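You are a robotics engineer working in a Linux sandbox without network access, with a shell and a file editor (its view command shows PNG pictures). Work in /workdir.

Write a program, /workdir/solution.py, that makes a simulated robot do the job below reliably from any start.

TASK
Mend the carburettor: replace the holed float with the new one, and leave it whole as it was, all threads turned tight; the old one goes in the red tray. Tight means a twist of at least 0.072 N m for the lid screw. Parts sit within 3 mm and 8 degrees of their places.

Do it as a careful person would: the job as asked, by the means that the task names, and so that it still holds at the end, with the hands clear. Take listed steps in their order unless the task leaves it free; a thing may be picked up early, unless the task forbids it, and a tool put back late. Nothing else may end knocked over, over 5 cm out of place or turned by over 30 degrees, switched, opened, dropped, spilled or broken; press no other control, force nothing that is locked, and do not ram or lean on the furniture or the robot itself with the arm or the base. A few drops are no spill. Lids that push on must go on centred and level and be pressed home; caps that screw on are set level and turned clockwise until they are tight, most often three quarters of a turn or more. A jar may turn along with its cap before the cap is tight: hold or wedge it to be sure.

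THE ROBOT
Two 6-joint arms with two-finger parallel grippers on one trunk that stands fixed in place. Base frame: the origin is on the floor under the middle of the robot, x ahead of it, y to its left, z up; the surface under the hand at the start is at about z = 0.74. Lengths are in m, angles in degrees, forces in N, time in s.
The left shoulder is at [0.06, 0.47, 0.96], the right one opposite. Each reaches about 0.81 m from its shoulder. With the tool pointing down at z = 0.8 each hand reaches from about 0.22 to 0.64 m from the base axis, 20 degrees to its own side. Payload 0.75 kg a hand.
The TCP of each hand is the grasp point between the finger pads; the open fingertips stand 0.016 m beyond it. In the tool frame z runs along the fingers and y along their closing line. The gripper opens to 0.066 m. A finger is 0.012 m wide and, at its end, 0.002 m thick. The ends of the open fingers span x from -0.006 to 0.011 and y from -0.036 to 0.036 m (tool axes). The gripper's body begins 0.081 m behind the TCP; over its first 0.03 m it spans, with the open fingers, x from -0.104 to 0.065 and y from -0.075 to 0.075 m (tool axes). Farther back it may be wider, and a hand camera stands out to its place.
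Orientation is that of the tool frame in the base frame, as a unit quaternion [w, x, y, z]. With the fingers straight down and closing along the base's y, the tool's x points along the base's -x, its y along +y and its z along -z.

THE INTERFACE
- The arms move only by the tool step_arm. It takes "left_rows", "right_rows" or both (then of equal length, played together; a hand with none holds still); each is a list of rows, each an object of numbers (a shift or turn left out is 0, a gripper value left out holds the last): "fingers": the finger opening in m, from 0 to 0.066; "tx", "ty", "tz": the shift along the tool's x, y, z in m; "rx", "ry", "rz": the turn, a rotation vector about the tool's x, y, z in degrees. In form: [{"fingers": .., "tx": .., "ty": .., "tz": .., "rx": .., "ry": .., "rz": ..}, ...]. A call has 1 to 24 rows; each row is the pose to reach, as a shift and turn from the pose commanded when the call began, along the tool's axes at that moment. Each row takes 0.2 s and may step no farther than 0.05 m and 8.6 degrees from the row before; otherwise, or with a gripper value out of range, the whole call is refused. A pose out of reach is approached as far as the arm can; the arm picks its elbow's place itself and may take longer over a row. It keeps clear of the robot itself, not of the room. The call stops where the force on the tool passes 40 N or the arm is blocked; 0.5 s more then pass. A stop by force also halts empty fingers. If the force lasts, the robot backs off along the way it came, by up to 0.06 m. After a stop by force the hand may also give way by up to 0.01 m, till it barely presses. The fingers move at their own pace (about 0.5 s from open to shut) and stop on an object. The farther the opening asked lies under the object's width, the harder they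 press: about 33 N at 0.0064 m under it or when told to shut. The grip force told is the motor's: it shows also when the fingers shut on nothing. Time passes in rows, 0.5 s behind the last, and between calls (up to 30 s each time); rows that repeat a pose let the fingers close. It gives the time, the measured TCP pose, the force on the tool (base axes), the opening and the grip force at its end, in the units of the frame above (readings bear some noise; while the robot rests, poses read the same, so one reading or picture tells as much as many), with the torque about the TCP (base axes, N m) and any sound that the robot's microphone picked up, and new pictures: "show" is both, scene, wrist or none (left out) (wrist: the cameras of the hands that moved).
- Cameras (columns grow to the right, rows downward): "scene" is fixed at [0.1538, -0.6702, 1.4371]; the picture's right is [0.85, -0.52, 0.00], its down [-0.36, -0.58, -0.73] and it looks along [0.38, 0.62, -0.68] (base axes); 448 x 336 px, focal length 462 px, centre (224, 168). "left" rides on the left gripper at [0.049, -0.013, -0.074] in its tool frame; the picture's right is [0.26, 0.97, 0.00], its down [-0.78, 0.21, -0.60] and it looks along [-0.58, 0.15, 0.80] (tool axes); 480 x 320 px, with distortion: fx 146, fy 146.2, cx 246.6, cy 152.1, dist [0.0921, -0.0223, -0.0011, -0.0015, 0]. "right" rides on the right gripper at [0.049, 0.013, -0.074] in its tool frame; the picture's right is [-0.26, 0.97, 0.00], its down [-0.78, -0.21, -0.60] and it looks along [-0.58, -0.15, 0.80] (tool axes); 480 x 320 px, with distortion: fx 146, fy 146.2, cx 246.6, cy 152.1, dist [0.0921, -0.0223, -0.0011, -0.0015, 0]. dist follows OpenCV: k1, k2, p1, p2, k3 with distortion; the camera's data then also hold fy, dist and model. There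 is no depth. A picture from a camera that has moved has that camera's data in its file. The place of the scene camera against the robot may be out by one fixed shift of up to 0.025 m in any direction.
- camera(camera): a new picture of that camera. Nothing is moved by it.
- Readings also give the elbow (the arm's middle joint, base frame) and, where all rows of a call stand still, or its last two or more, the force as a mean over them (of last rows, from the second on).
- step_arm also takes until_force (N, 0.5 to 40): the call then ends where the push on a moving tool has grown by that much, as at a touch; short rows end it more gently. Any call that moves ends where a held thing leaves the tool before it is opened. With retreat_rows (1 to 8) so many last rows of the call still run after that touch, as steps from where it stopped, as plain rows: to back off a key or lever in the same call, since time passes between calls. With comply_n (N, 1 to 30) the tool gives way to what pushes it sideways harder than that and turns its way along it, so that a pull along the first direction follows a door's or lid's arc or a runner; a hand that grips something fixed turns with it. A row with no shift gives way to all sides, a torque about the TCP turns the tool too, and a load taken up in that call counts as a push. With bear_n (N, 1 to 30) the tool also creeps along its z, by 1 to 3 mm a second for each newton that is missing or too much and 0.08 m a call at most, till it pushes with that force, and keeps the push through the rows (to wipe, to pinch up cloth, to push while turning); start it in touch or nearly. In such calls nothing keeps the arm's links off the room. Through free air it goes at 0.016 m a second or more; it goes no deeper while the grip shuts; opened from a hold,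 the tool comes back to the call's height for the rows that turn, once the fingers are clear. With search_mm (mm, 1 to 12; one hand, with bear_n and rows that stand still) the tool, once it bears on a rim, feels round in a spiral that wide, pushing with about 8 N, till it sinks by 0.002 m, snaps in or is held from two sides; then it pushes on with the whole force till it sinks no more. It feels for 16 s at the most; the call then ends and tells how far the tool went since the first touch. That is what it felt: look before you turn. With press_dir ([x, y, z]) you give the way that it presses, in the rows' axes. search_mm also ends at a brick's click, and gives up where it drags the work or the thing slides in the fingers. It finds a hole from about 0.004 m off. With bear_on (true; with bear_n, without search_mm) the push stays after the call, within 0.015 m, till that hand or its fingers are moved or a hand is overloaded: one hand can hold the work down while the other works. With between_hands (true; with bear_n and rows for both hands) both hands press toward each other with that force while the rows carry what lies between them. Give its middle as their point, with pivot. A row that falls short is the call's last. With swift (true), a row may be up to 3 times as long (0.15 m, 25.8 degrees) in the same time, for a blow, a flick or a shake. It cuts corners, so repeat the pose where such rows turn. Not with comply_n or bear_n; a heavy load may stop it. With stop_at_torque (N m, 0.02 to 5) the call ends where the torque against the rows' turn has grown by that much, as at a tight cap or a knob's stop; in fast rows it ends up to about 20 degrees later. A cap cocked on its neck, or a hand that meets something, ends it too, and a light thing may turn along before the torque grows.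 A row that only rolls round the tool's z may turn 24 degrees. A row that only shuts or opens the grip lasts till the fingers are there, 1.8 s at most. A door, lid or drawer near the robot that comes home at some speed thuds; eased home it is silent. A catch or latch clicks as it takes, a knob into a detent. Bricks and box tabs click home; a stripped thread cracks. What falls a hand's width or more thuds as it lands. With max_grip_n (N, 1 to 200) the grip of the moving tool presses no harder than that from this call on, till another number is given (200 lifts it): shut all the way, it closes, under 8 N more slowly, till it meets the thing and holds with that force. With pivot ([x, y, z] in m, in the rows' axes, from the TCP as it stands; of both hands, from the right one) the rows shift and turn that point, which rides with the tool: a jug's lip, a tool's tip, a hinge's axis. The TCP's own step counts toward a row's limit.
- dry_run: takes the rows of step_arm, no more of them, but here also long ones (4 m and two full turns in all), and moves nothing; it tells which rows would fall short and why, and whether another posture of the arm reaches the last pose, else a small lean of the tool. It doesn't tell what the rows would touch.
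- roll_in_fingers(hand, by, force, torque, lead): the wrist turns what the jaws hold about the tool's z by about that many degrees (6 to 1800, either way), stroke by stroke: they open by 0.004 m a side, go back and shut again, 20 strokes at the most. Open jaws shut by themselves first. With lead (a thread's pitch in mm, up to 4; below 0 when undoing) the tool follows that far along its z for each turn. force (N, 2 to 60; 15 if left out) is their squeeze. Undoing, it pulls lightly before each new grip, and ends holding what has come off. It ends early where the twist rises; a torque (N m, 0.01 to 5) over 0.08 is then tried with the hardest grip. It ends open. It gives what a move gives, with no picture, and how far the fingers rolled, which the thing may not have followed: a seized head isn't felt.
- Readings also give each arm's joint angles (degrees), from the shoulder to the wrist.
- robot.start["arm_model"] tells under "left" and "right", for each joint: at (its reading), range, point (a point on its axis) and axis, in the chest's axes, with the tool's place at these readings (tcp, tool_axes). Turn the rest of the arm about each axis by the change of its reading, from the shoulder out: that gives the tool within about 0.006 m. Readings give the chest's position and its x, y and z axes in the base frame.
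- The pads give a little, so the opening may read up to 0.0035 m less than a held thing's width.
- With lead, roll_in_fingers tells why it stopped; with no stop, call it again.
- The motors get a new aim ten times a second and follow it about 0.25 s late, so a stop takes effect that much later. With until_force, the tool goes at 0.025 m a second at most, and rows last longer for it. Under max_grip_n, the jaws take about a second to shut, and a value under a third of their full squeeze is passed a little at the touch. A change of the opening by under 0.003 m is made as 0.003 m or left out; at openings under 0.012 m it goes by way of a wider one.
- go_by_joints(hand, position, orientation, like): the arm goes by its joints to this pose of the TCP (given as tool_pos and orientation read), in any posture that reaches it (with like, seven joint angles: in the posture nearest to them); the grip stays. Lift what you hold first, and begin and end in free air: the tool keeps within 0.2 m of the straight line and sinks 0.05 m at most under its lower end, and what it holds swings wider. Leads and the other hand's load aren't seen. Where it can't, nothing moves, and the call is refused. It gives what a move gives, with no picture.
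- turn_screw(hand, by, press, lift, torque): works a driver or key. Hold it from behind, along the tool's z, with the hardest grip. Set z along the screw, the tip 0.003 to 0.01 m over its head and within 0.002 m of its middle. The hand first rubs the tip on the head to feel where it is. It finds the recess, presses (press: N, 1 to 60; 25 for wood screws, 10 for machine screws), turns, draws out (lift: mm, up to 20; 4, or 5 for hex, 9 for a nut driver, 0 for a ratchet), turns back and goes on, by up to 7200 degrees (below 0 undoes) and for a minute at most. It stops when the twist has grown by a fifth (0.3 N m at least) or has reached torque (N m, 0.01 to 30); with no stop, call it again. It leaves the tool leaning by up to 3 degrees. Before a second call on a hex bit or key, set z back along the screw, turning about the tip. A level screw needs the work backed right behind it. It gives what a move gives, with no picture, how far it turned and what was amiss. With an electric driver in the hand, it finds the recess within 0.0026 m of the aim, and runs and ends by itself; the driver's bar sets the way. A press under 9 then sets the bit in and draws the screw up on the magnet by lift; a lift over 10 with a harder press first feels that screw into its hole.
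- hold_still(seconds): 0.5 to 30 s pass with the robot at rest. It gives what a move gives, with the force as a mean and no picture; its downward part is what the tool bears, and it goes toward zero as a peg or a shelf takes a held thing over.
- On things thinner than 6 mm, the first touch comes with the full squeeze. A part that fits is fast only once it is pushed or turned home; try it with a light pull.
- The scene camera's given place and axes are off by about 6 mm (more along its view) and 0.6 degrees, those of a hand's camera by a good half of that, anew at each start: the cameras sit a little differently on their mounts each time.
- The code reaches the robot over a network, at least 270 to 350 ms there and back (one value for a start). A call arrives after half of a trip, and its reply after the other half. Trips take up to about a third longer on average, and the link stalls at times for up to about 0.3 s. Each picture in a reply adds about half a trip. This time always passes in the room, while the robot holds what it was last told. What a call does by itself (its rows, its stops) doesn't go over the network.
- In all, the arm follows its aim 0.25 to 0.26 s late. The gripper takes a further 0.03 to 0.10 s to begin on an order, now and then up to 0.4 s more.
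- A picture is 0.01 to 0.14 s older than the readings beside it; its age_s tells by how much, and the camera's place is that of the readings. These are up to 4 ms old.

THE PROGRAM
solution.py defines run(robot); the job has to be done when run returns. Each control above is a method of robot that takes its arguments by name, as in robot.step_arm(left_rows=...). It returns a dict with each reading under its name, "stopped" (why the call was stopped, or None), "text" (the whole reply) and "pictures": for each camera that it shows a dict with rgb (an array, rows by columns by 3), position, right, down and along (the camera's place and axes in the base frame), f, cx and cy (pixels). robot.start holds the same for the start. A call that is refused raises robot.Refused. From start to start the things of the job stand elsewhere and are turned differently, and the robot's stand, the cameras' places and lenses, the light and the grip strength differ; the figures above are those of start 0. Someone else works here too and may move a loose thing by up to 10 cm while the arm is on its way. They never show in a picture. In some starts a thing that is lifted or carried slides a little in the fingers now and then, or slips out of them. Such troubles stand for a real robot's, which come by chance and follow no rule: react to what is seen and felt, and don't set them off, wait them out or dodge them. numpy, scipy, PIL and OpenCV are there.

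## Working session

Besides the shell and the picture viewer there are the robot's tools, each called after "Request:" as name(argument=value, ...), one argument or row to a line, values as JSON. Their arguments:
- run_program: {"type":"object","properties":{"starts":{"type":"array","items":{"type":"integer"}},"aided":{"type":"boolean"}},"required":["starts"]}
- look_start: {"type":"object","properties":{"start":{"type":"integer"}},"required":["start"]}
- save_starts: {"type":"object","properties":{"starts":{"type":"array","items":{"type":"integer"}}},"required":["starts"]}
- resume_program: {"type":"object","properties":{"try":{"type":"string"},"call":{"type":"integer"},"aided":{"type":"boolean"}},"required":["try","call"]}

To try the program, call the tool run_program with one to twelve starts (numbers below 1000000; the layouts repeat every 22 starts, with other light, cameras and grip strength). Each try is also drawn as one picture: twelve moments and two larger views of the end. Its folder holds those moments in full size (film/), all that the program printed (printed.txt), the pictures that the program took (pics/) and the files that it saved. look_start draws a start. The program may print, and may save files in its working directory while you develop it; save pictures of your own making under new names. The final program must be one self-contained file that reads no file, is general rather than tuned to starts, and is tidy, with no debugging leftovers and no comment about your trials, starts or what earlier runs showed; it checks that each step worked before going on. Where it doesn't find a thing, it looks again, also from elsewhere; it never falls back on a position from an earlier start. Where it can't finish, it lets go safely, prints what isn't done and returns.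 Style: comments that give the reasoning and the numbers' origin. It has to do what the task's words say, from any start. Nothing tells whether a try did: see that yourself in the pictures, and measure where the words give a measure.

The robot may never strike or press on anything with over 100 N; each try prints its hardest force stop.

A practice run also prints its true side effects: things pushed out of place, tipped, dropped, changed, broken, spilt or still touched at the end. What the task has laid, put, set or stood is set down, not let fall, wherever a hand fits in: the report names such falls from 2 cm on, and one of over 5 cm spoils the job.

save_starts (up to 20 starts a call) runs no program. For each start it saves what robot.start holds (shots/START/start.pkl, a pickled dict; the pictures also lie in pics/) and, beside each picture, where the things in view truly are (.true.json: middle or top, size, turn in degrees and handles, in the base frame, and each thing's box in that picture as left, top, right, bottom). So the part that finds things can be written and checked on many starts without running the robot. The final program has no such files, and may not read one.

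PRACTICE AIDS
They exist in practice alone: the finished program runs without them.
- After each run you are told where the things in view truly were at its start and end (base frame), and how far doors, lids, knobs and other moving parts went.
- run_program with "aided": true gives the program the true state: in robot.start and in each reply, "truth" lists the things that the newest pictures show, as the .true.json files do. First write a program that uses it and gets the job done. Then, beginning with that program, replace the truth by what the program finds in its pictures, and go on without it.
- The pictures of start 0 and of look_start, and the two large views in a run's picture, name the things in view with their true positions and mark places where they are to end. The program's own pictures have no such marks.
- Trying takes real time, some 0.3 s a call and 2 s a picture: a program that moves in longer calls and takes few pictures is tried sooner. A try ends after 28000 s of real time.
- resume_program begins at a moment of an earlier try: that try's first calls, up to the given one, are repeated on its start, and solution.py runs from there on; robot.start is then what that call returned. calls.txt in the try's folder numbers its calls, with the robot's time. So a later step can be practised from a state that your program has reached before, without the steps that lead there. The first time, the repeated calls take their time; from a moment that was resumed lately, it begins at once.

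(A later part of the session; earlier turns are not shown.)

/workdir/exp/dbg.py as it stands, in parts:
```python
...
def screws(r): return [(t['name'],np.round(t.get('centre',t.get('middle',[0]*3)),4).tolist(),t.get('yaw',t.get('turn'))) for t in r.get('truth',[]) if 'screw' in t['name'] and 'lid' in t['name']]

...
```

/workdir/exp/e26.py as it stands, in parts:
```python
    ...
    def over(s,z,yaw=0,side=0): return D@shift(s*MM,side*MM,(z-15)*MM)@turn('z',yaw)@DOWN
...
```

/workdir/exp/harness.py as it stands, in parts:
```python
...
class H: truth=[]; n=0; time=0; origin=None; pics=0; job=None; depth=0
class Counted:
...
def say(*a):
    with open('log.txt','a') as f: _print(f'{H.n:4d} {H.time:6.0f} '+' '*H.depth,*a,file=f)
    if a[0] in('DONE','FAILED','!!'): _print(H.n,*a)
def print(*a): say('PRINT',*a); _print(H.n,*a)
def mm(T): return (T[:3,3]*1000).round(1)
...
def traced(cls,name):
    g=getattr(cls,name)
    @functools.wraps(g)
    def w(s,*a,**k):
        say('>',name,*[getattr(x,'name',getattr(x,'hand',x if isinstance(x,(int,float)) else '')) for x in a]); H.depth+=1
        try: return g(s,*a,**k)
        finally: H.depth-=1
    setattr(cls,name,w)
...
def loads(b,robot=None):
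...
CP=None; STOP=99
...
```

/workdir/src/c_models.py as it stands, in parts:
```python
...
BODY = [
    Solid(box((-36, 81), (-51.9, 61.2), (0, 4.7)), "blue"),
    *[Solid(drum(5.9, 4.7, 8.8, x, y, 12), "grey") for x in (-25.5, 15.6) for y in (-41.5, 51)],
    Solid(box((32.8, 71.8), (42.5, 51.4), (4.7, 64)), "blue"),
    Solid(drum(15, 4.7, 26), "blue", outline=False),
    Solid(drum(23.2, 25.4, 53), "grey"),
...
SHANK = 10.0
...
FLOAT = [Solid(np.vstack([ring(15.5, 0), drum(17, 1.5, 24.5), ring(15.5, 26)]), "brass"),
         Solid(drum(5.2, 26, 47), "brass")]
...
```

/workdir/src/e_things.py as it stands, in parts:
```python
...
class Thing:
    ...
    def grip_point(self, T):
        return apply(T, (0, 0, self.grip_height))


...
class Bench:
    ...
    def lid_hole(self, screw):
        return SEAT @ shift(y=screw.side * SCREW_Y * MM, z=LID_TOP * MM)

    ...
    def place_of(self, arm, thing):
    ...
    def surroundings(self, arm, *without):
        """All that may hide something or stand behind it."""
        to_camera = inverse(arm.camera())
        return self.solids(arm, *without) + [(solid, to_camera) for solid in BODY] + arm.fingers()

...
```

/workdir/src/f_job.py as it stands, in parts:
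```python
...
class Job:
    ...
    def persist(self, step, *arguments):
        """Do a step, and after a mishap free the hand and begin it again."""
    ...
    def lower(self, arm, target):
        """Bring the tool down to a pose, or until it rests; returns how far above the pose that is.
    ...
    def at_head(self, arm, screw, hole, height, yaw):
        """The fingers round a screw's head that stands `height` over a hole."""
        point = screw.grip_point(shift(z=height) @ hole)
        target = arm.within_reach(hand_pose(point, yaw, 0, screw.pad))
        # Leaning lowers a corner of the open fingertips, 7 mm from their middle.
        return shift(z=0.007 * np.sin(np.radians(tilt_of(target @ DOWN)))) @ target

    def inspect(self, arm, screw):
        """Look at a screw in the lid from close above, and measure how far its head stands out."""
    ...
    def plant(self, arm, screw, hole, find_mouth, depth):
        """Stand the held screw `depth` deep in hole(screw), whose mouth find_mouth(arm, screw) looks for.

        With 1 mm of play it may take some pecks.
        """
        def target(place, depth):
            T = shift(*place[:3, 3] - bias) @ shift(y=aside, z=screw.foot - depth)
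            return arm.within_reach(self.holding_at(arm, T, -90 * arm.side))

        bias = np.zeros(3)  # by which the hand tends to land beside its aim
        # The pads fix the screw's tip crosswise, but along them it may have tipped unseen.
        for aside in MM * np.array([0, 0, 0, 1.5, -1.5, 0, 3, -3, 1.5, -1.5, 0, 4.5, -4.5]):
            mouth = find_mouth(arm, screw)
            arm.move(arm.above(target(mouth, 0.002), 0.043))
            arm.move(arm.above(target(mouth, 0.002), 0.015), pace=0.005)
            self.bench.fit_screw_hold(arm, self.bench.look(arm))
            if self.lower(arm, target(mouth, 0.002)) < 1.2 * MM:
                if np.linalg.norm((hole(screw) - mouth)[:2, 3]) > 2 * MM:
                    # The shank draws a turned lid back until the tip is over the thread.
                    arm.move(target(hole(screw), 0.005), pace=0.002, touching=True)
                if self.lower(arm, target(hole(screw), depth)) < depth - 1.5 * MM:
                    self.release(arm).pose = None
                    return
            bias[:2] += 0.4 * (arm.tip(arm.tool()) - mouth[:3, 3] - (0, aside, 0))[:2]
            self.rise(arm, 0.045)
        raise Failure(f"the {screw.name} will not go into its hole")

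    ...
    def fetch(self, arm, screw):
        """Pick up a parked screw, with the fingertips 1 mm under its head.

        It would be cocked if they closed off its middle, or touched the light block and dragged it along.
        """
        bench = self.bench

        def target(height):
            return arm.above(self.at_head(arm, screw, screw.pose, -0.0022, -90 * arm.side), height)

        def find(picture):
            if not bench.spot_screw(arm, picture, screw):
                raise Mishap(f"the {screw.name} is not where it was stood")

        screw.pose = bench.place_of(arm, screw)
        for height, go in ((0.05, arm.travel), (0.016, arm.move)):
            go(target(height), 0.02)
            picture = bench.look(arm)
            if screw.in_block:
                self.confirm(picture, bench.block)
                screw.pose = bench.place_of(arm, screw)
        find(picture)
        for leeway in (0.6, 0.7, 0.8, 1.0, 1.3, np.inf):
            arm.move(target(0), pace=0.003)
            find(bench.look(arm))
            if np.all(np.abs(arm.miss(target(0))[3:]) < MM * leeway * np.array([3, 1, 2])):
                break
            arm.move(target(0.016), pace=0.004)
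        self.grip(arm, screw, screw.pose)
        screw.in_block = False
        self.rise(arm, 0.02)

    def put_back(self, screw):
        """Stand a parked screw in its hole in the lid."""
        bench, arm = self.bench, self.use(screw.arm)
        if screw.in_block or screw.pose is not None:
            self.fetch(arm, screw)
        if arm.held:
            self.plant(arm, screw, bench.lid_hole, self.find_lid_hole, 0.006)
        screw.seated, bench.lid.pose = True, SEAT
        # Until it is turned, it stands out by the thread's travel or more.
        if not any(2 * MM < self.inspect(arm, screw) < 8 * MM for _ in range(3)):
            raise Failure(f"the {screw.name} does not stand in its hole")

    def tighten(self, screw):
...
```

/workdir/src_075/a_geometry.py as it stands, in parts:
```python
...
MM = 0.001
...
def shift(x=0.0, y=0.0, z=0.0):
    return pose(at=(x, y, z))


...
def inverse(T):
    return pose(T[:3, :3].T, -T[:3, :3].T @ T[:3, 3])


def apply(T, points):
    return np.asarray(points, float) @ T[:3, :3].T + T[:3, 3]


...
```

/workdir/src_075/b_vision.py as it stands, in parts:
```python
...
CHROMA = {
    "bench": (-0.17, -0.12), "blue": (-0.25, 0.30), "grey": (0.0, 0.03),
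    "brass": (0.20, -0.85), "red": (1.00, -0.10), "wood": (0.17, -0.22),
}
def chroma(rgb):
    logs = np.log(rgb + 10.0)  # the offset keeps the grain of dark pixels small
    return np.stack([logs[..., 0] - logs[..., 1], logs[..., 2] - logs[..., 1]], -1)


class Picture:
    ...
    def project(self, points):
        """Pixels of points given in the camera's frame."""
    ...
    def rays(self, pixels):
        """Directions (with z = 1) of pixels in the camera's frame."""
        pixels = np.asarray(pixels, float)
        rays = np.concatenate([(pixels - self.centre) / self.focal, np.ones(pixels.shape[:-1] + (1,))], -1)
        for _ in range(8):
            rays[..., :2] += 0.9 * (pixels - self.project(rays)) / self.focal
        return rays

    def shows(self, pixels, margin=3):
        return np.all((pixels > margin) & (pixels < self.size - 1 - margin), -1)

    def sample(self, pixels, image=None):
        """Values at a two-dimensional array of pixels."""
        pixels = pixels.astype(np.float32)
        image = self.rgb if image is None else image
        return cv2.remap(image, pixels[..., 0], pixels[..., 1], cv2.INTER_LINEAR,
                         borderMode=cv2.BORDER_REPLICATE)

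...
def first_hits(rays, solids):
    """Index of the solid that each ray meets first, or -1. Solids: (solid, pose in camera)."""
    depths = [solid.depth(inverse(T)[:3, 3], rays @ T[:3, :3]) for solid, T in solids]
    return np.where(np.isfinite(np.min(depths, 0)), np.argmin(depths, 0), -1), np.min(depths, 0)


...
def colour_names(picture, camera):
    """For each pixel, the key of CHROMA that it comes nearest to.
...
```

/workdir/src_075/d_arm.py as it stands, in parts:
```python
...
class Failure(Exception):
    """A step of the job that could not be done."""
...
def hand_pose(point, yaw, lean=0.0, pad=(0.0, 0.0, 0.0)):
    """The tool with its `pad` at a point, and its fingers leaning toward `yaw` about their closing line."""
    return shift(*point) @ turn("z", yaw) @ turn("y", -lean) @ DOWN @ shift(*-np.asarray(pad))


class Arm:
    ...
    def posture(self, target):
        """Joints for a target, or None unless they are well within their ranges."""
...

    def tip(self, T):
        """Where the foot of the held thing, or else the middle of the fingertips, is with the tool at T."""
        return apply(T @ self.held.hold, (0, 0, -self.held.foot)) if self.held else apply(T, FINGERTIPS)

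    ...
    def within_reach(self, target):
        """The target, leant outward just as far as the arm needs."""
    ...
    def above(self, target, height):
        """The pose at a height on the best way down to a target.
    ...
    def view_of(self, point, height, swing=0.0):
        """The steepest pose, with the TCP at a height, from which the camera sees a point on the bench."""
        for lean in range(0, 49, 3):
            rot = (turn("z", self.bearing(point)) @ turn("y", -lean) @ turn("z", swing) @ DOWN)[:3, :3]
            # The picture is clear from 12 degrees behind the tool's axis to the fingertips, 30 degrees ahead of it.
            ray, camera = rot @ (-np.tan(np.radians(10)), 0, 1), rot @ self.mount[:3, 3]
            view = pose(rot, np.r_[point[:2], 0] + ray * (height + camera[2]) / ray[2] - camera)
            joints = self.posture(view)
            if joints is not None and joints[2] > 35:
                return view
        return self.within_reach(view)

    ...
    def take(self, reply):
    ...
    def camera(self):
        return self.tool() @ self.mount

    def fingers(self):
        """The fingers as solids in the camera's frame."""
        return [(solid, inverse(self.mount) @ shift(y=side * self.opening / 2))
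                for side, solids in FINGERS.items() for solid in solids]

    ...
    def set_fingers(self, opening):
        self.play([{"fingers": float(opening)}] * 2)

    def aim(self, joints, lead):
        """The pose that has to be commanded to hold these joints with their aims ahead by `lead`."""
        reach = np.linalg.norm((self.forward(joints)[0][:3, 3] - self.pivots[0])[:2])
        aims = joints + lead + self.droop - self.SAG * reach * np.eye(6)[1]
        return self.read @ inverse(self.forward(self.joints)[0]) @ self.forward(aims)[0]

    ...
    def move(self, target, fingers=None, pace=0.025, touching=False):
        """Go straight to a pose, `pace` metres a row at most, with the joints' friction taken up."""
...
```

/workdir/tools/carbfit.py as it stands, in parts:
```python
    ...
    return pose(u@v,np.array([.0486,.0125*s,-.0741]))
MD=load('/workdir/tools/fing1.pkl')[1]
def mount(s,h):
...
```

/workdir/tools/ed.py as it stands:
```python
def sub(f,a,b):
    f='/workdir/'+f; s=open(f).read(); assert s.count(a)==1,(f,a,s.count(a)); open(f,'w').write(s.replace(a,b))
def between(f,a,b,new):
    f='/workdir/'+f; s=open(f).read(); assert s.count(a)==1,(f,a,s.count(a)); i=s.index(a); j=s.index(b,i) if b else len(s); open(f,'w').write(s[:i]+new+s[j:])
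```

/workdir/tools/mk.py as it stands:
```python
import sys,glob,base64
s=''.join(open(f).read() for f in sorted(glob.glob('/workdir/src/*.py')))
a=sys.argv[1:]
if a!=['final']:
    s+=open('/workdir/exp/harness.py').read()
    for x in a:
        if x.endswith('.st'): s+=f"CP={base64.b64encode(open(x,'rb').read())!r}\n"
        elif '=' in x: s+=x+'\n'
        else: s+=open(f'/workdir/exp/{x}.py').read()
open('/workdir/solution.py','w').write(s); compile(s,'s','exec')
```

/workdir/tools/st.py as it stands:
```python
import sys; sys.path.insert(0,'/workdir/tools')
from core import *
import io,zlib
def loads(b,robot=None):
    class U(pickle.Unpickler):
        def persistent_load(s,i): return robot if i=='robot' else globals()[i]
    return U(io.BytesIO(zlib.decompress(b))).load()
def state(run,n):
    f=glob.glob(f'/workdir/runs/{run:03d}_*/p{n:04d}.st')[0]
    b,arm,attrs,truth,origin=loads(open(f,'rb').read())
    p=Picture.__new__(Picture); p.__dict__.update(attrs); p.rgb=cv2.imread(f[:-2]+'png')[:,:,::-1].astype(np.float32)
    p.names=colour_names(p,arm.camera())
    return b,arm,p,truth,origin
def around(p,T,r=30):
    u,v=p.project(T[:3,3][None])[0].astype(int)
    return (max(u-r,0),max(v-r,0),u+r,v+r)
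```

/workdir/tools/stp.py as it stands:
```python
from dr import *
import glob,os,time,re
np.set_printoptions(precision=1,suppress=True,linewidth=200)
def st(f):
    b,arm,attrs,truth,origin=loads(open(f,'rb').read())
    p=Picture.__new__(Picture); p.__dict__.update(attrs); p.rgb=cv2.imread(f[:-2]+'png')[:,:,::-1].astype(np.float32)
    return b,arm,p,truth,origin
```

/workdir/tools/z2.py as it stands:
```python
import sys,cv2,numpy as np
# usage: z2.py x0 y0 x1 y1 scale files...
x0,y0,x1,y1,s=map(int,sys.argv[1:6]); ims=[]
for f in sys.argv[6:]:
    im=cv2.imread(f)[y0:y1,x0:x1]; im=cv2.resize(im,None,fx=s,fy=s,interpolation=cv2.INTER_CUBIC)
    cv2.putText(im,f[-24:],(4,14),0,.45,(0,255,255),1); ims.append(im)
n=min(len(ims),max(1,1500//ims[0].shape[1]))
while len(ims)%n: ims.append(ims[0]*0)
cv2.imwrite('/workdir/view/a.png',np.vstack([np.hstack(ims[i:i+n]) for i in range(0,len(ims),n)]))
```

```bash
cd /workdir && cat > /tmp/e.py <<'EOF'
import sys; sys.path.insert(0,'/workdir/tools')
from ed import *
sub('src/f_job.py','''        # Until it is turned, it stands out by the thread's travel or more.
        if not any(2 * MM < self.inspect(arm, screw) < 8 * MM for _ in range(3)):
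            raise Failure(f"the {screw.name} does not stand in its hole")
''','''        for yaw in (-90, -130, -50) * 3:
            if 2 * MM < self.inspect(arm, screw) < 7 * MM:  # it stands on its thread, or on the flange beside it
                return
            self.straighten(arm, screw, yaw * arm.side)
        raise Failure(f"the {screw.name} does not stand in its hole")
''')
sub('src/f_job.py','''    def put_back(self, screw):
''','''    def straighten(self, arm, screw, yaw):
        """Nearly shut the fingers over a hole, so that a screw which leans in its mouth drops in."""
        target = self.at_head(arm, screw, self.bench.lid_hole(screw), 0.002, yaw)
        arm.move(arm.above(target, 0.025), fingers=0.032, pace=0.005)
        arm.move(target, pace=0.003)
        for opening in (0.024, 0.02, 0.016, 0.013, 0.0095):
            arm.set_fingers(opening)

    def put_back(self, screw):
''')
sub('src/f_job.py','''        bench = self.bench

        def target(height):
            return arm.above(self.at_head(arm, screw, screw.pose, -0.0022, -90 * arm.side), height)
''','''        bench = self.bench

        def round_head(T, lean):
            lowest = 0.003 * np.sin(np.radians(lean))  # a corner of the fingertips
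            return hand_pose(screw.grip_point(shift(z=lowest - 0.0022) @ T), -90 * arm.side, lean, screw.pad)

        def target(height):
            return arm.above(arm.within_reach(round_head(screw.pose, lean)), height)
''')
sub('src/f_job.py','''        screw.pose = bench.place_of(arm, screw)
        for height, go in''','''        # With its elbow bent by 33 degrees the arm misses the lid's hole by 2 mm, and from 48 degrees by 0.5 mm.
        planted = shift(z=SHANK * MM) @ bench.lid_hole(screw)
        lean = next((lean for lean in range(0, 20, 2) if arm.elbow(round_head(planted, lean)) >= 48), 20)
        screw.pose = bench.place_of(arm, screw)
        for height, go in''')
sub('src/d_arm.py','''    def tip(self, T):
''','''    def elbow(self, target):
        """How far the elbow is bent at a target; zero if that is out of reach."""
        joints = self.posture(target)
        return 0.0 if joints is None else joints[2]

    def tip(self, T):
''')
sub('src/d_arm.py','''            joints = self.posture(view)
            if joints is not None and joints[2] > 35:
                return view
''','''            if self.elbow(view) > 35:
                return view
''')
EOF
python /tmp/e.py; grep -n "CP:" -A3 exp/harness.py | head; ls runs/076_start1/*.st | grep cp; sed -n 330,345p runs/076_start1/calls.txt | cut -c1-120
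cat > exp/strn.py <<'EOF'

def run(robot):
    robot=Counted(robot)
    job,k0,H.n,H.origin=loads(base64.b64decode(CP),robot); H.n=N0
    for a in job.arms: a.take(robot.start); a.command=a.aim(a.joints,np.zeros(6))
    s=job.bench.screws[SIDE>0]; s.in_block=False; s.pose=None; job.arm=s.arm
    try: job.persist(job.put_back,s); say('DONE')
    except (Failure,robot.Refused) as e: say('FAILED',repr(e))
traced(Job,'straighten')
EOF
python tools/mk.py runs/076_start1/cp07_306.st N0=337 SIDE=1 strn
```

```text
128:    if CP: job,k0,H.n,H.origin=loads(base64.b64decode(CP),robot)
129-    else: job,k0=Job(robot),0
130-    H.job=job
131-    try:
runs/076_start1/cp00_0.st
runs/076_start1/cp01_22.st
runs/076_start1/cp02_105.st
runs/076_start1/cp03_185.st
runs/076_start1/cp04_204.st
runs/076_start1/cp05_224.st
runs/076_start1/cp06_283.st
runs/076_start1/cp07_306.st
330 711.3 s step_arm
331 713.9 s step_arm
332 714.2 s camera
333 717.4 s step_arm
334 719.2 s step_arm
335 721.2 s step_arm
336 722.6 s step_arm
337 725.2 s step_arm
338 726.6 s step_arm
339 728.3 s step_arm
340 730.1 s step_arm
341 730.4 s camera
342 732.1 s step_arm
343 734.0 s step_arm
344 735.8 s step_arm
345 736.1 s camera
```

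Request:
resume_program(
  try="076_start1",
  call=337,
  aided=true,
)

```text
start 1: the program ran to its end; ended at 883 s after 92 calls; force stops 0; side effects: none; picture: runs/077_start1/film.png
truly, at the start (base frame, m): new float middle [0.557, 0.128, 0.766], turned -132.0 degrees; float chamber lid middle [0.483, -0.09, 0.821], turned -90.0 degrees; red tray top [0.468, 0.036, 0.744], turned 7.0 degrees; cross screwdriver middle [0.407, -0.251, 0.755], turned 80.0 degrees; screw block middle [0.483, -0.251, 0.746], turned -81.0 degrees; red tray middle [0.468, 0.036, 0.751], turned -173.0 degrees; finned head middle [0.398, -0.45, 0.755], turned -90.0 degrees; new barrel middle [0.556, -0.465, 0.778], turned -90.0 degrees; carburettor leaflet middle [0.752, -0.12, 0.873], turned -74.0 degrees
truly, at the end (base frame, m): new float middle [0.484, -0.089, 0.795], turned -172.0 degrees; float chamber lid middle [0.483, -0.09, 0.821], turned -106.0 degrees; lid screw middle [0.488, -0.06, 0.813], turned -95.0 degrees; holed float middle [0.477, 0.038, 0.77], turned -78.0 degrees; red tray top [0.468, 0.036, 0.744], turned 7.0 degrees; red tray middle [0.468, 0.036, 0.751], turned -173.0 degrees; screw block middle [0.482, -0.251, 0.746], turned -82.0 degrees; cross screwdriver middle [0.407, -0.251, 0.755], turned 80.0 degrees; carburettor leaflet middle [0.752, -0.12, 0.873], turned -74.0 degrees; finned head middle [0.398, -0.45, 0.755], turned -90.0 degrees; new barrel middle [0.556, -0.465, 0.778], turned -90.0 degrees
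429 DONE
```

```bash
cd /workdir && cut -c1-170 runs/077_start1/log.txt; ./py tools/z2.py 200 80 300 160 3 $(ls runs/077_start1/p0*.png)
```

```text
 341    730  look r [ -0.5  34.  104.3] yaw 90 lean 3.1 137/171 True corr [-0.1  0.4 -0.2] 0.1
 341    730  lift -2.4 expected 3.5 left screw est [ 0.  31.  63.9] y0 t0 ERR [ 1.   1.  -9.1] true y-85 t51
 341    730  > straighten right left screw 90
 343    736   down to z 74.7 off [0.1 0.4 2.7] fz 0.6 elbow 36
 352    748  look r [ -1.   32.3 101.6] yaw 90 lean 2.4 123/162 True corr [-0. -0. -0.] 0.2
 352    748  lift -3.0 expected 0.0 left screw est [ 0.  31.  63.3] y0 t0 ERR [-3.   2.  -9.7] true y-79 t42
 352    748  > straighten right left screw 130
 354    755   down to z 74.7 off [-0.2  0.2  2.1] fz -0.7 elbow 37
 363    767  look r [ -0.5  32.7 101.4] yaw 90 lean 2.9 121/163 True corr [-0.1 -0.1  0.1] 0.2
 363    767  lift -1.8 expected 0.0 left screw est [ 0.  31.  64.5] y0 t0 ERR [-5.   2.  -8.5] true y-84 t41
 363    767  > straighten right left screw 50
 365    774   down to z 74.8 off [-0.3  0.4  1. ] fz -0.3 elbow 34
 374    787  look r [-0.8 33.3 99.1] yaw 90 lean 2.8 124/167 True corr [ 0.2  0.2 -0.6] 0.2
 374    787  lift -3.0 expected 0.0 left screw est [ 0.  31.  63.3] y0 t0 ERR [-1.   1.  -9.7] true y-84 t64
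 374    787  > straighten right left screw 90
 376    793   down to z 74.7 off [-0.4 -0.6  1.2] fz -0.6 elbow 36
 385    804  look r [ -0.8  33.4 100.3] yaw 90 lean 2.4 135/175 True corr [-0.2 -0.2 -0.2] 0.2
 385    804  lift -3.0 expected 0.0 left screw est [ 0.  31.  63.3] y0 t0 ERR [ 0.   2.  -9.7] true y-83 t40
 385    804  > straighten right left screw 130
 387    811   down to z 74.7 off [-0.4  0.   0.8] fz -0.6 elbow 37
 396    824  look r [-1.5 32.3 99.8] yaw 90 lean 2.8 126/161 True corr [ 0.2  0.1 -0.1] 0.2
 396    824  lift 8.8 expected 0.0 left screw est [ 0.  31.  75.1] y0 t0 ERR [-1.  -2.   2.1] true y-105 t43
 396    824  > straighten right left screw 50
 398    831   down to z 74.8 off [-1.  -0.7  1.5] fz -0.1 elbow 36
 407    844  look r [-1.3 33.1 99.3] yaw 90 lean 2.8 129/162 True corr [ 0.2  0.2 -0.3] 0.1
 407    844  lift -1.0 expected 3.5 left screw est [ 0.  31.  65.3] y0 t0 ERR [-3.   2.  -7.7] true y-88 t43
 407    844  > straighten right left screw 90
 409    850   down to z 74.7 off [-0.4 -0.4  1. ] fz -0.7 elbow 36
 418    862  look r [-0.8 33.5 99.7] yaw 90 lean 2.3 129/169 True corr [-0.1  0.1  0. ] 0.1
 418    862  lift -2.0 expected 0.0 left screw est [ 0.  31.  64.3] y0 t0 ERR [-3.   2.  -8.7] true y-88 t44
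 418    862  > straighten right left screw 130
 420    869   down to z 74.7 off [-0.1 -0.1  1.3] fz 0.2 elbow 37
 429    882  look r [  0.1  33.3 102.1] yaw 90 lean 2.8 123/172 True corr [ 0.1  0.1 -0.1] 0.2
 429    882  lift 5.2 expected 0.0 left screw est [ 0.  31.  71.5] y0 t0 ERR [-5.   1.  -1.5] true y-95 t40
 429    882  DONE
```

View /workdir/view/a.png

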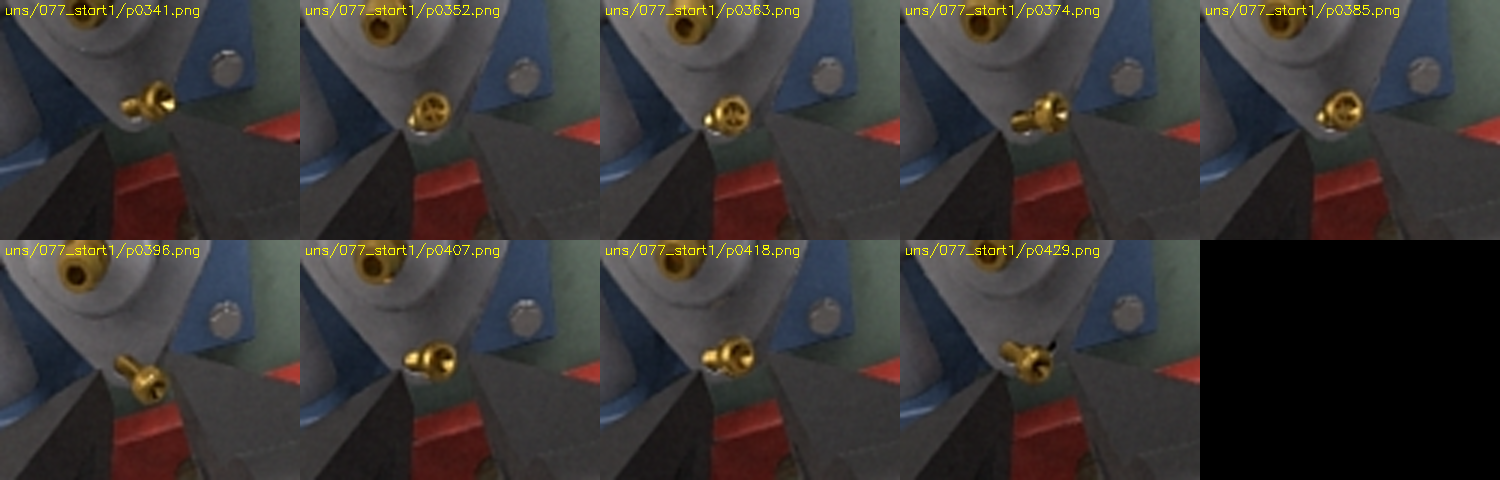

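```bash
cd /workdir && cat > /tmp/e.py <<'EOF'
import sys; sys.path.insert(0,'/workdir/tools')
from ed import *
between('src/f_job.py','    def straighten(self','    def put_back(self','')
sub('src/f_job.py','''        for yaw in (-90, -130, -50) * 3:
            if 2 * MM < self.inspect(arm, screw) < 7 * MM:  # it stands on its thread, or on the flange beside it
                return
            self.straighten(arm, screw, yaw * arm.side)
        raise Failure(f"the {screw.name} does not stand in its hole")
''','''        # Until it is turned, it stands out by the thread's travel or a little more.
        if not any(2 * MM < self.inspect(arm, screw) < 7 * MM for _ in range(3)):
            raise Failure(f"the {screw.name} does not stand in its hole")
''')
sub('src/f_job.py','''        for aside in MM * np.array([0, 0, 0, 1.5, -1.5, 0, 3, -3, 1.5, -1.5, 0, 4.5, -4.5]):
''','''        for tries, aside in enumerate(MM * np.array([0, 0, 0, 1.5, -1.5, 0, 3, -3, 1.5, -1.5, 0, 4.5, -4.5])):
''')
sub('src/f_job.py','''                if self.lower(arm, target(hole(screw), depth)) < depth - 1.5 * MM:
''','''                # Let go half way in, it would fall over. The leeway grows, as it may have slid in the fingers.
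                if self.lower(arm, target(hole(screw), depth)) < min((1.2 + 0.3 * tries) * MM, depth / 2):
''')
EOF
python /tmp/e.py
cat > exp/cyc.py <<'EOF'

def run(robot):
    robot=Counted(robot)
    job,k0,H.n,H.origin=loads(base64.b64decode(CP),robot)
    s=job.bench.screws[SIDE>0]
    try:
        for k in range(NC):
            say('===== in',k); job.persist(job.put_back,s)
            say('===== out',k); job.persist(job.take_out,s)
        say('DONE')
    except (Failure,robot.Refused) as e: say('FAILED',repr(e)); say(traceback.format_exc()[-900:])
EOF
cat > tools/pl.sh <<'EOF'
#!/bin/bash
# planting summary of a log
grep -E '===== (in|7|8)|grip|hold .*screw est|down to z (65|63|61|59|62)\.0|lid check|PRINT|FAILED|!!' $1 | sed -n '/===== [i7]/,$p' | cut -c13-150 | sed 's/screw est.*ERR/ERR/; s/grip \(0.00[0-9]*\).*lean/grip \1 lean/'
EOF
chmod +x tools/pl.sh; python tools/mk.py runs/076_start1/cp07_306.st SIDE=1 NC=12 cyc
```

```text
(no output)
```

Request:
resume_program(
  try="076_start1",
  call=306,
  aided=true,
)

```text
start 1: the program ran to its end; ended at 2136 s after 773 calls; force stops 0; side effects: none; picture: runs/078_start1/film.png
truly, at the start (base frame, m): new float middle [0.557, 0.128, 0.766], turned -132.0 degrees; float chamber lid middle [0.483, -0.09, 0.821], turned -90.0 degrees; red tray top [0.468, 0.036, 0.744], turned 7.0 degrees; cross screwdriver middle [0.407, -0.251, 0.755], turned 80.0 degrees; screw block middle [0.483, -0.251, 0.746], turned -81.0 degrees; red tray middle [0.468, 0.036, 0.751], turned -173.0 degrees; finned head middle [0.398, -0.45, 0.755], turned -90.0 degrees; new barrel middle [0.556, -0.465, 0.778], turned -90.0 degrees; carburettor leaflet middle [0.752, -0.12, 0.873], turned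 -74.0 degrees
truly, at the end (base frame, m): new float middle [0.484, -0.089, 0.795], turned -172.0 degrees; float chamber lid middle [0.483, -0.09, 0.821], turned -90.0 degrees; lid screw middle [0.469, -0.277, 0.751], turned 100.0 degrees; lid screw middle [0.472, -0.24, 0.751], turned 103.0 degrees; holed float middle [0.477, 0.038, 0.77], turned -78.0 degrees; red tray top [0.468, 0.036, 0.744], turned 7.0 degrees; screw block middle [0.471, -0.258, 0.746], turned -95.0 degrees; cross screwdriver middle [0.407, -0.251, 0.755], turned 80.0 degrees; finned head middle [0.398, -0.45, 0.755], turned -90.0 degrees; new barrel middle [0.556, -0.465, 0.778], turned -90.0 degrees; new piston middle [0.483, -0.575, 0.762], turned -90.0 degrees; carburettor leaflet middle [0.752, -0.12, 0.873], turned -74.0 degrees; black plug cap middle [0.568, -0.575, 0.761], turned -90.0 degrees; red tray middle [0.468, 0.036, 0.751], turned -173.0 degrees; head nut middle [0.326, -0.56, 0.754], turned -90.0 degrees; small parts board middle [0.353, -0.685, 0.751], turned -90.0 degrees
1079 DONE
```

```bash
cd /workdir && tools/pl.sh runs/078_start1/log.txt
```

```text
 ===== in 0
  grip 0.0078 lean 8.1 [ 2.6  0.  11. ]
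  lid check True -0.3 ] true y-90 t0 
  hold [ 1.3  0.  13. ] left ERR [ 0.2  0.1 -0.7] true y-73 t6
  down to z 65.0 off [0.6 0.5 0.7] fz 1.1 elbow 48
  down to z 61.0 off [1.9 1.4 4.6] fz 1.1 elbow 49
  down to z 59.0 off [2.1 1.4 6.6] fz 4.8 elbow 48
  lid check True -3.8 ] true y-94 t0 
  hold [ 1.1  0.  13. ] left ERR [ 0.4  0.3 -0.2] true y-73 t6
  down to z 65.0 off [-0.5  0.   0.3] fz 0.4 elbow 49
  down to z 61.0 off [ 1.3 -0.   2.1] fz 4.2 elbow 50
  hold [ 2.5 -0.  11.1] left ERR [-1.  -0.3 -0.4] true y-45 t2
 ===== in 1
  grip 0.008 lean 8.3 [ 2.1  0.  11.4]
  lid check True -0.1 ] true y-90 t0 
  hold [ 1.6  0.  13.4] left ERR [-0.1 -0.1  0. ] true y-49 t14
  down to z 65.0 off [0.5 1.5 4.8] fz 2.8 elbow 49
  down to z 63.0 off [1.5 1.8 6.8] fz 4.1 elbow 48
  lid check True -0.8 ] true y-90 t0 
  hold [ 1.2  0.  13.4] left ERR [-0.6  0.1 -0.1] true y-49 t9
  down to z 65.0 off [0.2 0.8 0.7] fz -0.2 elbow 50
  down to z 61.0 off [1.  0.8 1.5] fz 2.8 elbow 50
  hold [ 1.2 -0.  11. ] left ERR [-1.8  0.1 -0.1] true y-83 t3
 ===== in 2
  grip 0.0078 lean 8.0 [ 3.1  0.  11.3]
  lid check True 1.3 ] true y-88 t0 
  hold [ 3.   0.  13.3] left ERR [ 0.1  0.2 -0.1] true y-83 t4
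  down to z 65.0 off [1.2 0.2 0.1] fz 0.1 elbow 48
  down to z 61.0 off [0.5 0.3 2.2] fz 4.2 elbow 48
  hold [-0.1 -0.  11.2] left ERR [-1.3  0.1 -0.7] true y-104 t3
 ===== in 3
  grip 0.0078 lean 8.1 [ 2.   0.  11.7]
  lid check True 0.6 ] true y-89 t0 
  hold [ 1.5  0.  13.6] left ERR [0.  0.3 0.5] true y-104 t9
  down to z 65.0 off [1.3 1.9 5.3] fz 3.3 elbow 49
  down to z 63.0 off [2.1 2.9 7.3] fz 2.9 elbow 48
  lid check True -0.5 ] true y-90 t0 
  hold [ 1.5  0.  13.6] left ERR [-0.6 -0.1 -0.7] true y-104 t9
  down to z 65.0 off [-0.1  0.1  0.4] fz 0.6 elbow 50
  down to z 61.0 off [1.5 0.3 2. ] fz 1.6 elbow 50
  hold [-0.9 -0.  11.2] left ERR [-1.7 -0.1 -0.4] true y-136 t4
 ===== in 4
  grip 0.0078 lean 8.0 [ 3.2  0.  12. ]
  lid check True -1.1 ] true y-91 t0 
  hold [ 2.2  0.  13.9] left ERR [-0.7  0.6 -0.3] true y-135 t10
  down to z 65.0 off [1.9 1.4 4.7] fz 2.9 elbow 48
  down to z 63.0 off [2.4 1.4 6.8] fz 5.9 elbow 47
  lid check True -2.1 ] true y-92 t0 
  hold [ 2.2  0.  13.9] left ERR [ 0.1 -0.  -0.3] true y-136 t8
  down to z 65.0 off [0.1 0.4 0.6] fz 1.5 elbow 49
  down to z 61.0 off [1.4 1.2 2. ] fz 8.4 elbow 49
  hold [ 1.6 -0.  11. ] left ERR [-1.8 -0.  -0.6] true y-160 t3
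  hold [ 1.4 -0.  11. ] left ERR [-1.5  0.1 -0.3] true y-160 t3
 ===== in 5
  grip 0.0078 lean 7.8 [ 3.1 -0.  11.4]
  lid check True -0.3 ] true y-90 t0 
  hold [ 2.8  0.  13.4] left ERR [0.2 0.3 0.3] true y-161 t4
  down to z 65.0 off [0.5 0.  1. ] fz -0.3 elbow 48
  down to z 61.0 off [0.5 0.1 2.2] fz 4.6 elbow 48
  hold [ 1.9 -0.  11.3] left ERR [-1.3  0.2 -0.6] true y177 t3
 ===== in 6
  grip 0.008 lean 7.9 [ 3.2  0.  11.4]
  lid check True 0.4 ] true y-89 t0 
  hold [ 3.1  0.  13.4] left ERR [-0.4  0.  -0. ] true y177 t4
  down to z 65.0 off [ 0.7 -0.4  1.1] fz 1.4 elbow 48
  down to z 61.0 off [ 0.2 -0.2  2.4] fz 4.4 elbow 48
  hold [ 2.9 -0.  10.7] left ERR [-1.3 -0.1 -0.2] true y156 t4
 ===== in 7
  grip 0.0078 lean 8.0 [ 3.  -0.  11.4]
  lid check True -4.1 ] true y-94 t0 
  hold [ 2.7  0.  13.4] left ERR [ 0.6 -0.4  0.2] true y155 t3
  down to z 65.0 off [1.3 0.6 1.5] fz 1.2 elbow 46
  down to z 61.0 off [3.1 0.8 5.4] fz 3.2 elbow 48
  down to z 59.0 off [3.1 1.1 7.5] fz 4.9 elbow 48
  lid check True -5.4 ] true y-95 t0 
  hold [ 2.7  0.  13.4] left ERR [ 0.2 -0.5  0.2] true y155 t3
  down to z 65.0 off [-0.2 -0.5  1.3] fz 1.6 elbow 48
  down to z 61.0 off [ 0.3 -0.1  2.1] fz 2.0 elbow 49
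  hold [ 3.1 -0.  11. ] left ERR [-2.1  0.5 -0.7] true y133 t3
  hold [ 2.9 -0.  11. ] left ERR [-1.8  0.6 -0.3] true y133 t3
 ===== in 8
  grip 0.008 lean 7.8 [ 2.8 -0.  10.7]
  lid check True -1.0 ] true y-91 t0 
  hold [ 2.4  0.  12.7] left ERR [ 0.7 -0.4  0. ] true y132 t3
  down to z 65.0 off [ 0.1 -0.4 -0.1] fz -0.4 elbow 48
  down to z 61.0 off [0.5 0.3 2.7] fz 5.7 elbow 48
  hold [ 0.6 -0.  11.1] left ERR [-2.1  0.3 -0.7] true y105 t3
 ===== in 9
  grip 0.0078 lean 7.7 [ 2.2  0.  11.2]
  lid check True 1.5 ] true y-88 t0 
  hold [ 2.   0.  13.2] left ERR [-0.3 -0.4  1.3] true y105 t4
  down to z 65.0 off [ 0.7 -0.4  0.3] fz 0.4 elbow 49
  down to z 61.0 off [ 0.5 -0.1  2.9] fz 5.8 elbow 48
  hold [ 0.1 -0.  11.2] left ERR [-1.6 -0.1 -0.7] true y84 t3
 ===== in 10
  grip 0.0076 lean 8.0 [ 2.2  0.  11.2]
  lid check True -1.2 ] true y-91 t0 
  hold [ 1.7  0.  13.1] left ERR [-0.5 -0.1 -0.2] true y83 t8
  down to z 65.0 off [0.1 0.3 0.7] fz -0.4 elbow 48
  down to z 61.0 off [ 0.3 -0.1  2.4] fz 6.1 elbow 48
  hold [ 1.4 -0.  11.2] left ERR [-2.5  0.4 -1.5] true y130 t3
  hold [ 1.4 -0.  11.2] left ERR [-1.9  0.2 -0.8] true y130 t3
 ===== in 11
  grip 0.0076 lean 7.9 [ 2.3  0.  11.8]
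  lid check True 0.7 ] true y-89 t0 
  hold [ 1.8  0.  13.7] left ERR [ 0.4 -0.1  0.6] true y131 t8
  down to z 65.0 off [ 0.7 -0.6  0.1] fz 0.1 elbow 49
  down to z 61.0 off [ 0.6 -0.2  1.4] fz 3.2 elbow 49
  hold [-0.9 -0.  11. ] left ERR [-2.  -0.1 -0.3] true y101 t4
```

```bash
cd /workdir && cat > /tmp/e.py <<'EOF'
import sys; sys.path.insert(0,'/workdir/tools')
from ed import *
sub('src/f_job.py','''                # Let go half way in, it would fall over. The leeway grows, as it may have slid in the fingers.
                if self.lower(arm, target(hole(screw), depth)) < min((1.2 + 0.3 * tries) * MM, depth / 2):
''','''                # Beside the thread the tip stands 3 mm higher, and the screw would fall over if let go.
                if self.lower(arm, target(hole(screw), depth)) < (1.3 + 0.1 * tries) * MM:
''')
sub('src/f_job.py','''            lowest = 0.003 * np.sin(np.radians(lean))  # a corner of the fingertips
            return hand_pose(screw.grip_point(shift(z=lowest - 0.0022) @ T), -90 * arm.side, lean, screw.pad)
''','''            # Leaning lowers the fingertips' corner on the camera's side, which then holds best.
            point = screw.grip_point(shift(z=0.002 * np.sin(np.radians(lean)) - 0.0022) @ T)
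            return hand_pose(point, -90 * arm.side, lean, screw.pad + (MM, 0, 0))
''')
sub('src/f_job.py','np.array([3, 1, 2])','np.array([2, 1, 2])')
EOF
python /tmp/e.py; for s in 3 8 32 2 41 1 10 16; do grep -A12 '===== 5' runs/076_start$s/log.txt | grep look | head -1 | awk -v s=$s '{printf "runs/076_start%s/p%04d.png ",s,$1}'; done > /tmp/l; ./py tools/z2.py 0 0 480 320 1 $(cat /tmp/l)
```

```text
(no output)
```

View /workdir/view/a.png

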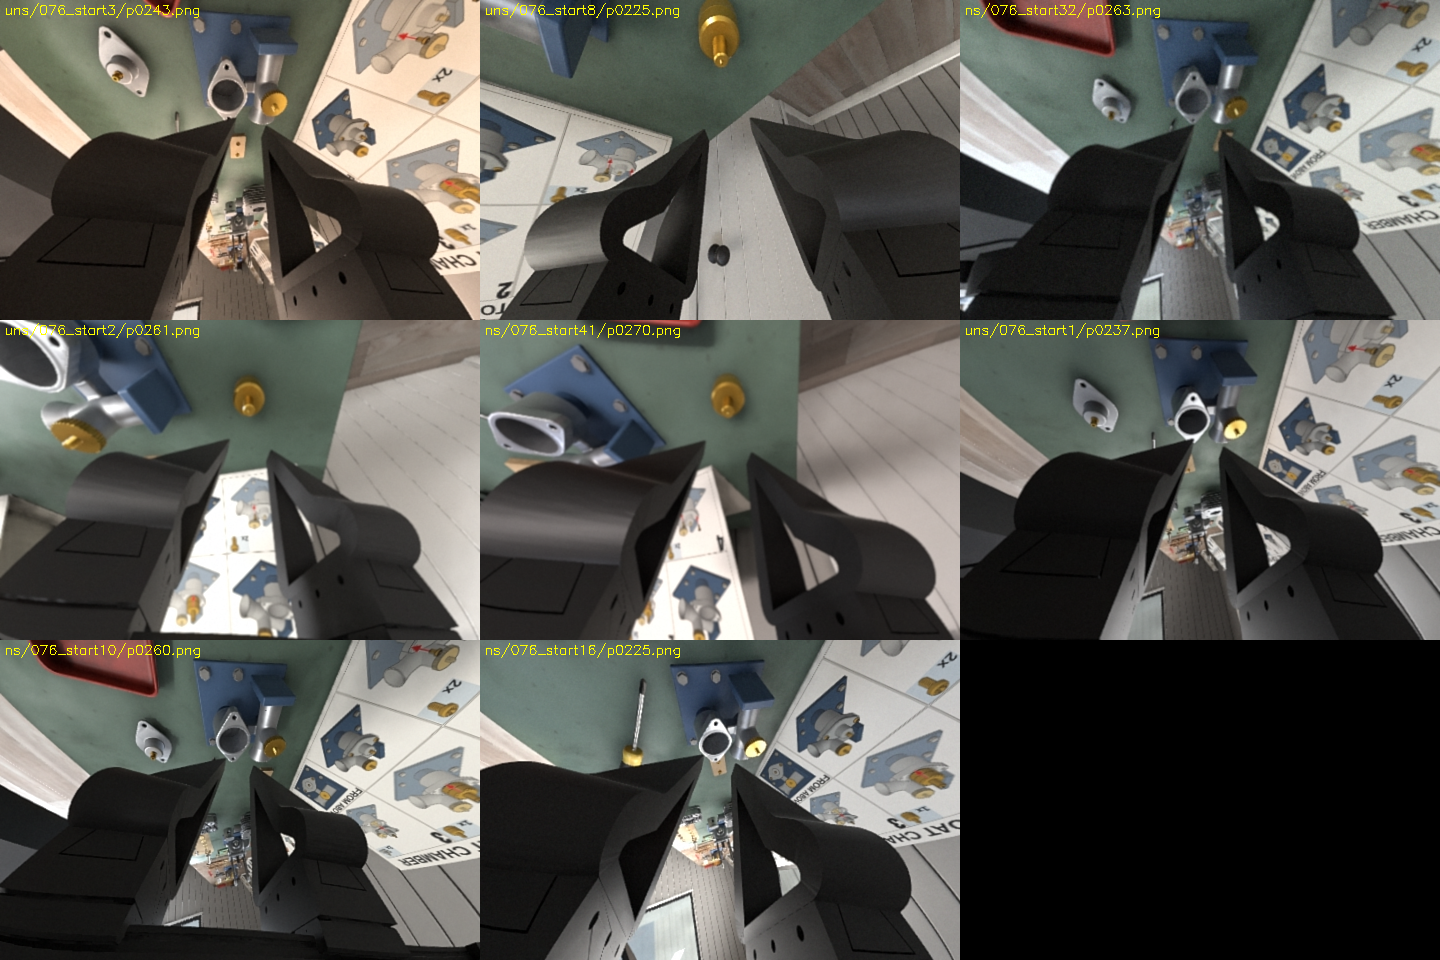

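```bash
cd /workdir && cat tools/dr.py | head -20; cat > tools/t16.py <<'EOF'
from stp import *
ims=[]
for run in sorted(glob.glob('runs/076_start*'))+sorted(glob.glob('runs/068_start*')):
    got=[]
    for f in sorted(glob.glob(run+'/p*.st')):
        b,arm,p,truth,origin=st(f)
        if b.lid.seated or arm.held is b.lid: continue
        T=b.place_of(arm,b.old_float)
        if T is None: continue
        cam=arm.camera(); sc=[(s,inverse(cam)@T) for s in FLOAT]+[x for x in b.surroundings(arm,b.old_float,b.tray) if x[0] not in BODY[7:9] or not b.old_float.seated]
        c=p.project(apply(inverse(cam)@T,(0,0,.026)))
        if not p.shows(c,30): continue
        g=np.stack(np.meshgrid(np.arange(-30,30),np.arange(-30,30)),-1)+c.round()
        own=first_hits(p.rays(g.reshape(-1,2)),sc)[0].reshape(60,60); m=cv2.erode(np.uint8((own>=0)&(own<2)),np.ones((5,5)))>0
        if m.sum()<150: continue
        kind='held' if arm.held is b.old_float else 'seat' if b.old_float.seated else 'out'
        if kind in got: continue
        got.append(kind)
        crop=p.sample(g); names=colour_names(p,cam); ch=chroma(cv2.GaussianBlur(p.rgb,(0,0),.7))
        bn=np.median(ch[names=='bench'],0); bl=np.median(p.rgb.mean(2)[names=='bench'])
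        cc=p.sample(g,ch)[m]-bn+CHROMA['bench']
        print(f[5:],kind,np.percentile(cc,[15,50,85],axis=0).T.round(2).tolist(),np.percentile(crop.mean(2)[m]/bl,[15,50,85]).round(2).tolist())
        ims.append(cv2.resize(crop,None,fx=3,fy=3,interpolation=cv2.INTER_CUBIC))
while len(ims)%8: ims.append(ims[0]*0)
cv2.imwrite('view/a.png',np.vstack([np.hstack(ims[i:i+8]) for i in range(0,len(ims),8)])[:,:,::-1].clip(0,255).astype(np.uint8))
EOF
./py tools/t16.py
```

```text
from st import *
def drives(d):
    out=[];f=open(glob.glob(f'/workdir/runs/{d}/drives.pkl')[0],'rb')
    while True:
        try: out.append(pickle.load(f))
        except EOFError: return out
076_start1/p0208.st seat [[-0.09, -0.04, 0.02], [-0.21, -0.18, -0.01]] [0.28, 0.38, 1.37]
076_start1/p0218.st held [[-0.02, 0.05, 0.09], [-0.26, -0.21, -0.18]] [0.45, 0.6, 0.89]
076_start1/p0242.st out [[-0.07, 0.01, 0.51], [-0.22, -0.19, -0.16]] [0.38, 0.48, 0.62]
076_start10/p0231.st seat [[-0.04, 0.01, 0.06], [-0.22, -0.18, -0.07]] [0.25, 0.44, 0.6]
076_start10/p0241.st held [[-0.04, 0.05, 0.08], [-0.22, -0.19, -0.17]] [0.45, 0.58, 0.73]
076_start10/p0278.st out [[-0.01, 0.04, 0.19], [-0.25, -0.2, -0.17]] [0.34, 0.45, 0.55]
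076_start16/p0196.st seat [[-0.18, -0.12, -0.07], [-0.25, -0.2, -0.14]] [0.3, 0.41, 0.6]
076_start16/p0206.st held [[-0.06, 0.03, 0.08], [-0.25, -0.22, -0.19]] [0.53, 0.65, 0.9]
076_start16/p0241.st out [[-0.04, 0.03, 0.26], [-0.28, -0.2, -0.16]] [0.29, 0.55, 0.85]
076_start2/p0241.st seat [[-0.05, -0.02, 0.02], [-0.21, -0.17, -0.01]] [0.27, 0.37, 1.22]
076_start2/p0251.st held [[-0.07, 0.01, 0.05], [-0.23, -0.17, -0.13]] [0.36, 0.51, 0.68]
076_start3/p0213.st seat [[-0.07, -0.02, 0.05], [-0.23, -0.18, -0.01]] [0.33, 0.46, 1.63]
076_start3/p0223.st held [[-0.01, 0.05, 0.09], [-0.26, -0.22, -0.19]] [0.64, 0.82, 1.12]
076_start3/p0273.st out [[0.04, 0.09, 0.12], [-0.25, -0.22, -0.19]] [0.48, 0.61, 0.77]
076_start32/p0234.st seat [[-0.05, -0.0, 0.05], [-0.2, -0.17, -0.11]] [0.29, 0.45, 0.56]
076_start32/p0244.st held [[-0.06, 0.03, 0.08], [-0.22, -0.19, -0.16]] [0.4, 0.57, 0.71]
076_start32/p0281.st out [[-0.01, 0.05, 0.14], [-0.27, -0.21, -0.17]] [0.31, 0.47, 0.57]
076_start41/p0249.st seat [[-0.06, -0.03, 0.02], [-0.2, -0.16, -0.02]] [0.38, 0.5, 0.94]
076_start41/p0259.st held [[-0.05, 0.02, 0.07], [-0.28, -0.22, -0.17]] [0.29, 0.48, 0.61]
076_start8/p0205.st seat [[-0.08, -0.02, 0.02], [-0.22, -0.19, -0.14]] [0.3, 0.39, 0.57]
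076_start8/p0215.st held [[-0.06, 0.03, 0.08], [-0.25, -0.22, -0.19]] [0.41, 0.56, 0.72]
076_start8/p0247.st out [[0.04, 0.08, 0.15], [-0.28, -0.25, -0.23]] [0.42, 0.51, 0.63]
068_start2/p0228.st seat [[-0.06, -0.03, 0.0], [-0.2, -0.17, -0.03]] [0.24, 0.32, 0.72]
068_start29/p0217.st seat [[-0.06, -0.01, 0.04], [-0.21, -0.18, -0.02]] [0.36, 0.47, 0.9]
068_start29/p0227.st held [[-0.04, 0.04, 0.08], [-0.22, -0.2, -0.17]] [0.52, 0.64, 0.84]
068_start29/p0275.st out [[0.01, 0.07, 0.14], [-0.24, -0.21, -0.2]] [0.42, 0.49, 0.6]
068_start3/p0212.st seat [[-0.07, -0.02, 0.04], [-0.24, -0.18, -0.0]] [0.31, 0.45, 1.63]
068_start3/p0222.st held [[-0.01, 0.06, 0.09], [-0.27, -0.23, -0.19]] [0.62, 0.8, 1.12]
068_start3/p0283.st out [[0.05, 0.1, 0.22], [-0.25, -0.23, -0.19]] [0.48, 0.6, 0.74]
068_start32/p0273.st seat [[-0.05, 0.01, 0.06], [-0.2, -0.17, -0.09]] [0.28, 0.45, 0.56]
068_start32/p0283.st held [[-0.06, 0.03, 0.08], [-0.22, -0.19, -0.17]] [0.38, 0.56, 0.69]
068_start32/p0319.st out [[-0.02, 0.05, 0.27], [-0.25, -0.2, -0.16]] [0.32, 0.42, 0.51]
068_start36/p0214.st seat [[-0.05, 0.01, 0.06], [-0.23, -0.19, -0.14]] [0.3, 0.43, 0.53]
068_start36/p0224.st held [[-0.05, 0.05, 0.1], [-0.24, -0.21, -0.17]] [0.37, 0.62, 0.75]
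068_start36/p0260.st out [[-0.03, 0.04, 0.16], [-0.23, -0.2, -0.17]] [0.52, 0.61, 0.73]
068_start41/p0246.st seat [[-0.04, -0.03, -0.01], [-0.04, -0.02, -0.0]] [1.07, 1.4, 1.63]
068_start5/p0207.st seat [[-0.08, -0.01, 0.03], [-0.21, -0.16, -0.1]] [0.26, 0.35, 0.61]
068_start5/p0217.st held [[-0.05, 0.05, 0.09], [-0.27, -0.23, -0.19]] [0.4, 0.54, 0.73]
068_start5/p0248.st out [[0.05, 0.11, 0.17], [-0.3, -0.28, -0.25]] [0.45, 0.59, 0.72]
068_start8/p0213.st seat [[-0.07, -0.02, 0.02], [-0.22, -0.19, -0.14]] [0.29, 0.4, 0.58]
068_start8/p0223.st held [[-0.05, 0.03, 0.07], [-0.25, -0.22, -0.19]] [0.43, 0.56, 0.74]
068_start8/p0256.st out [[0.05, 0.1, 0.23], [-0.28, -0.24, -0.21]] [0.39, 0.5, 0.65]
```

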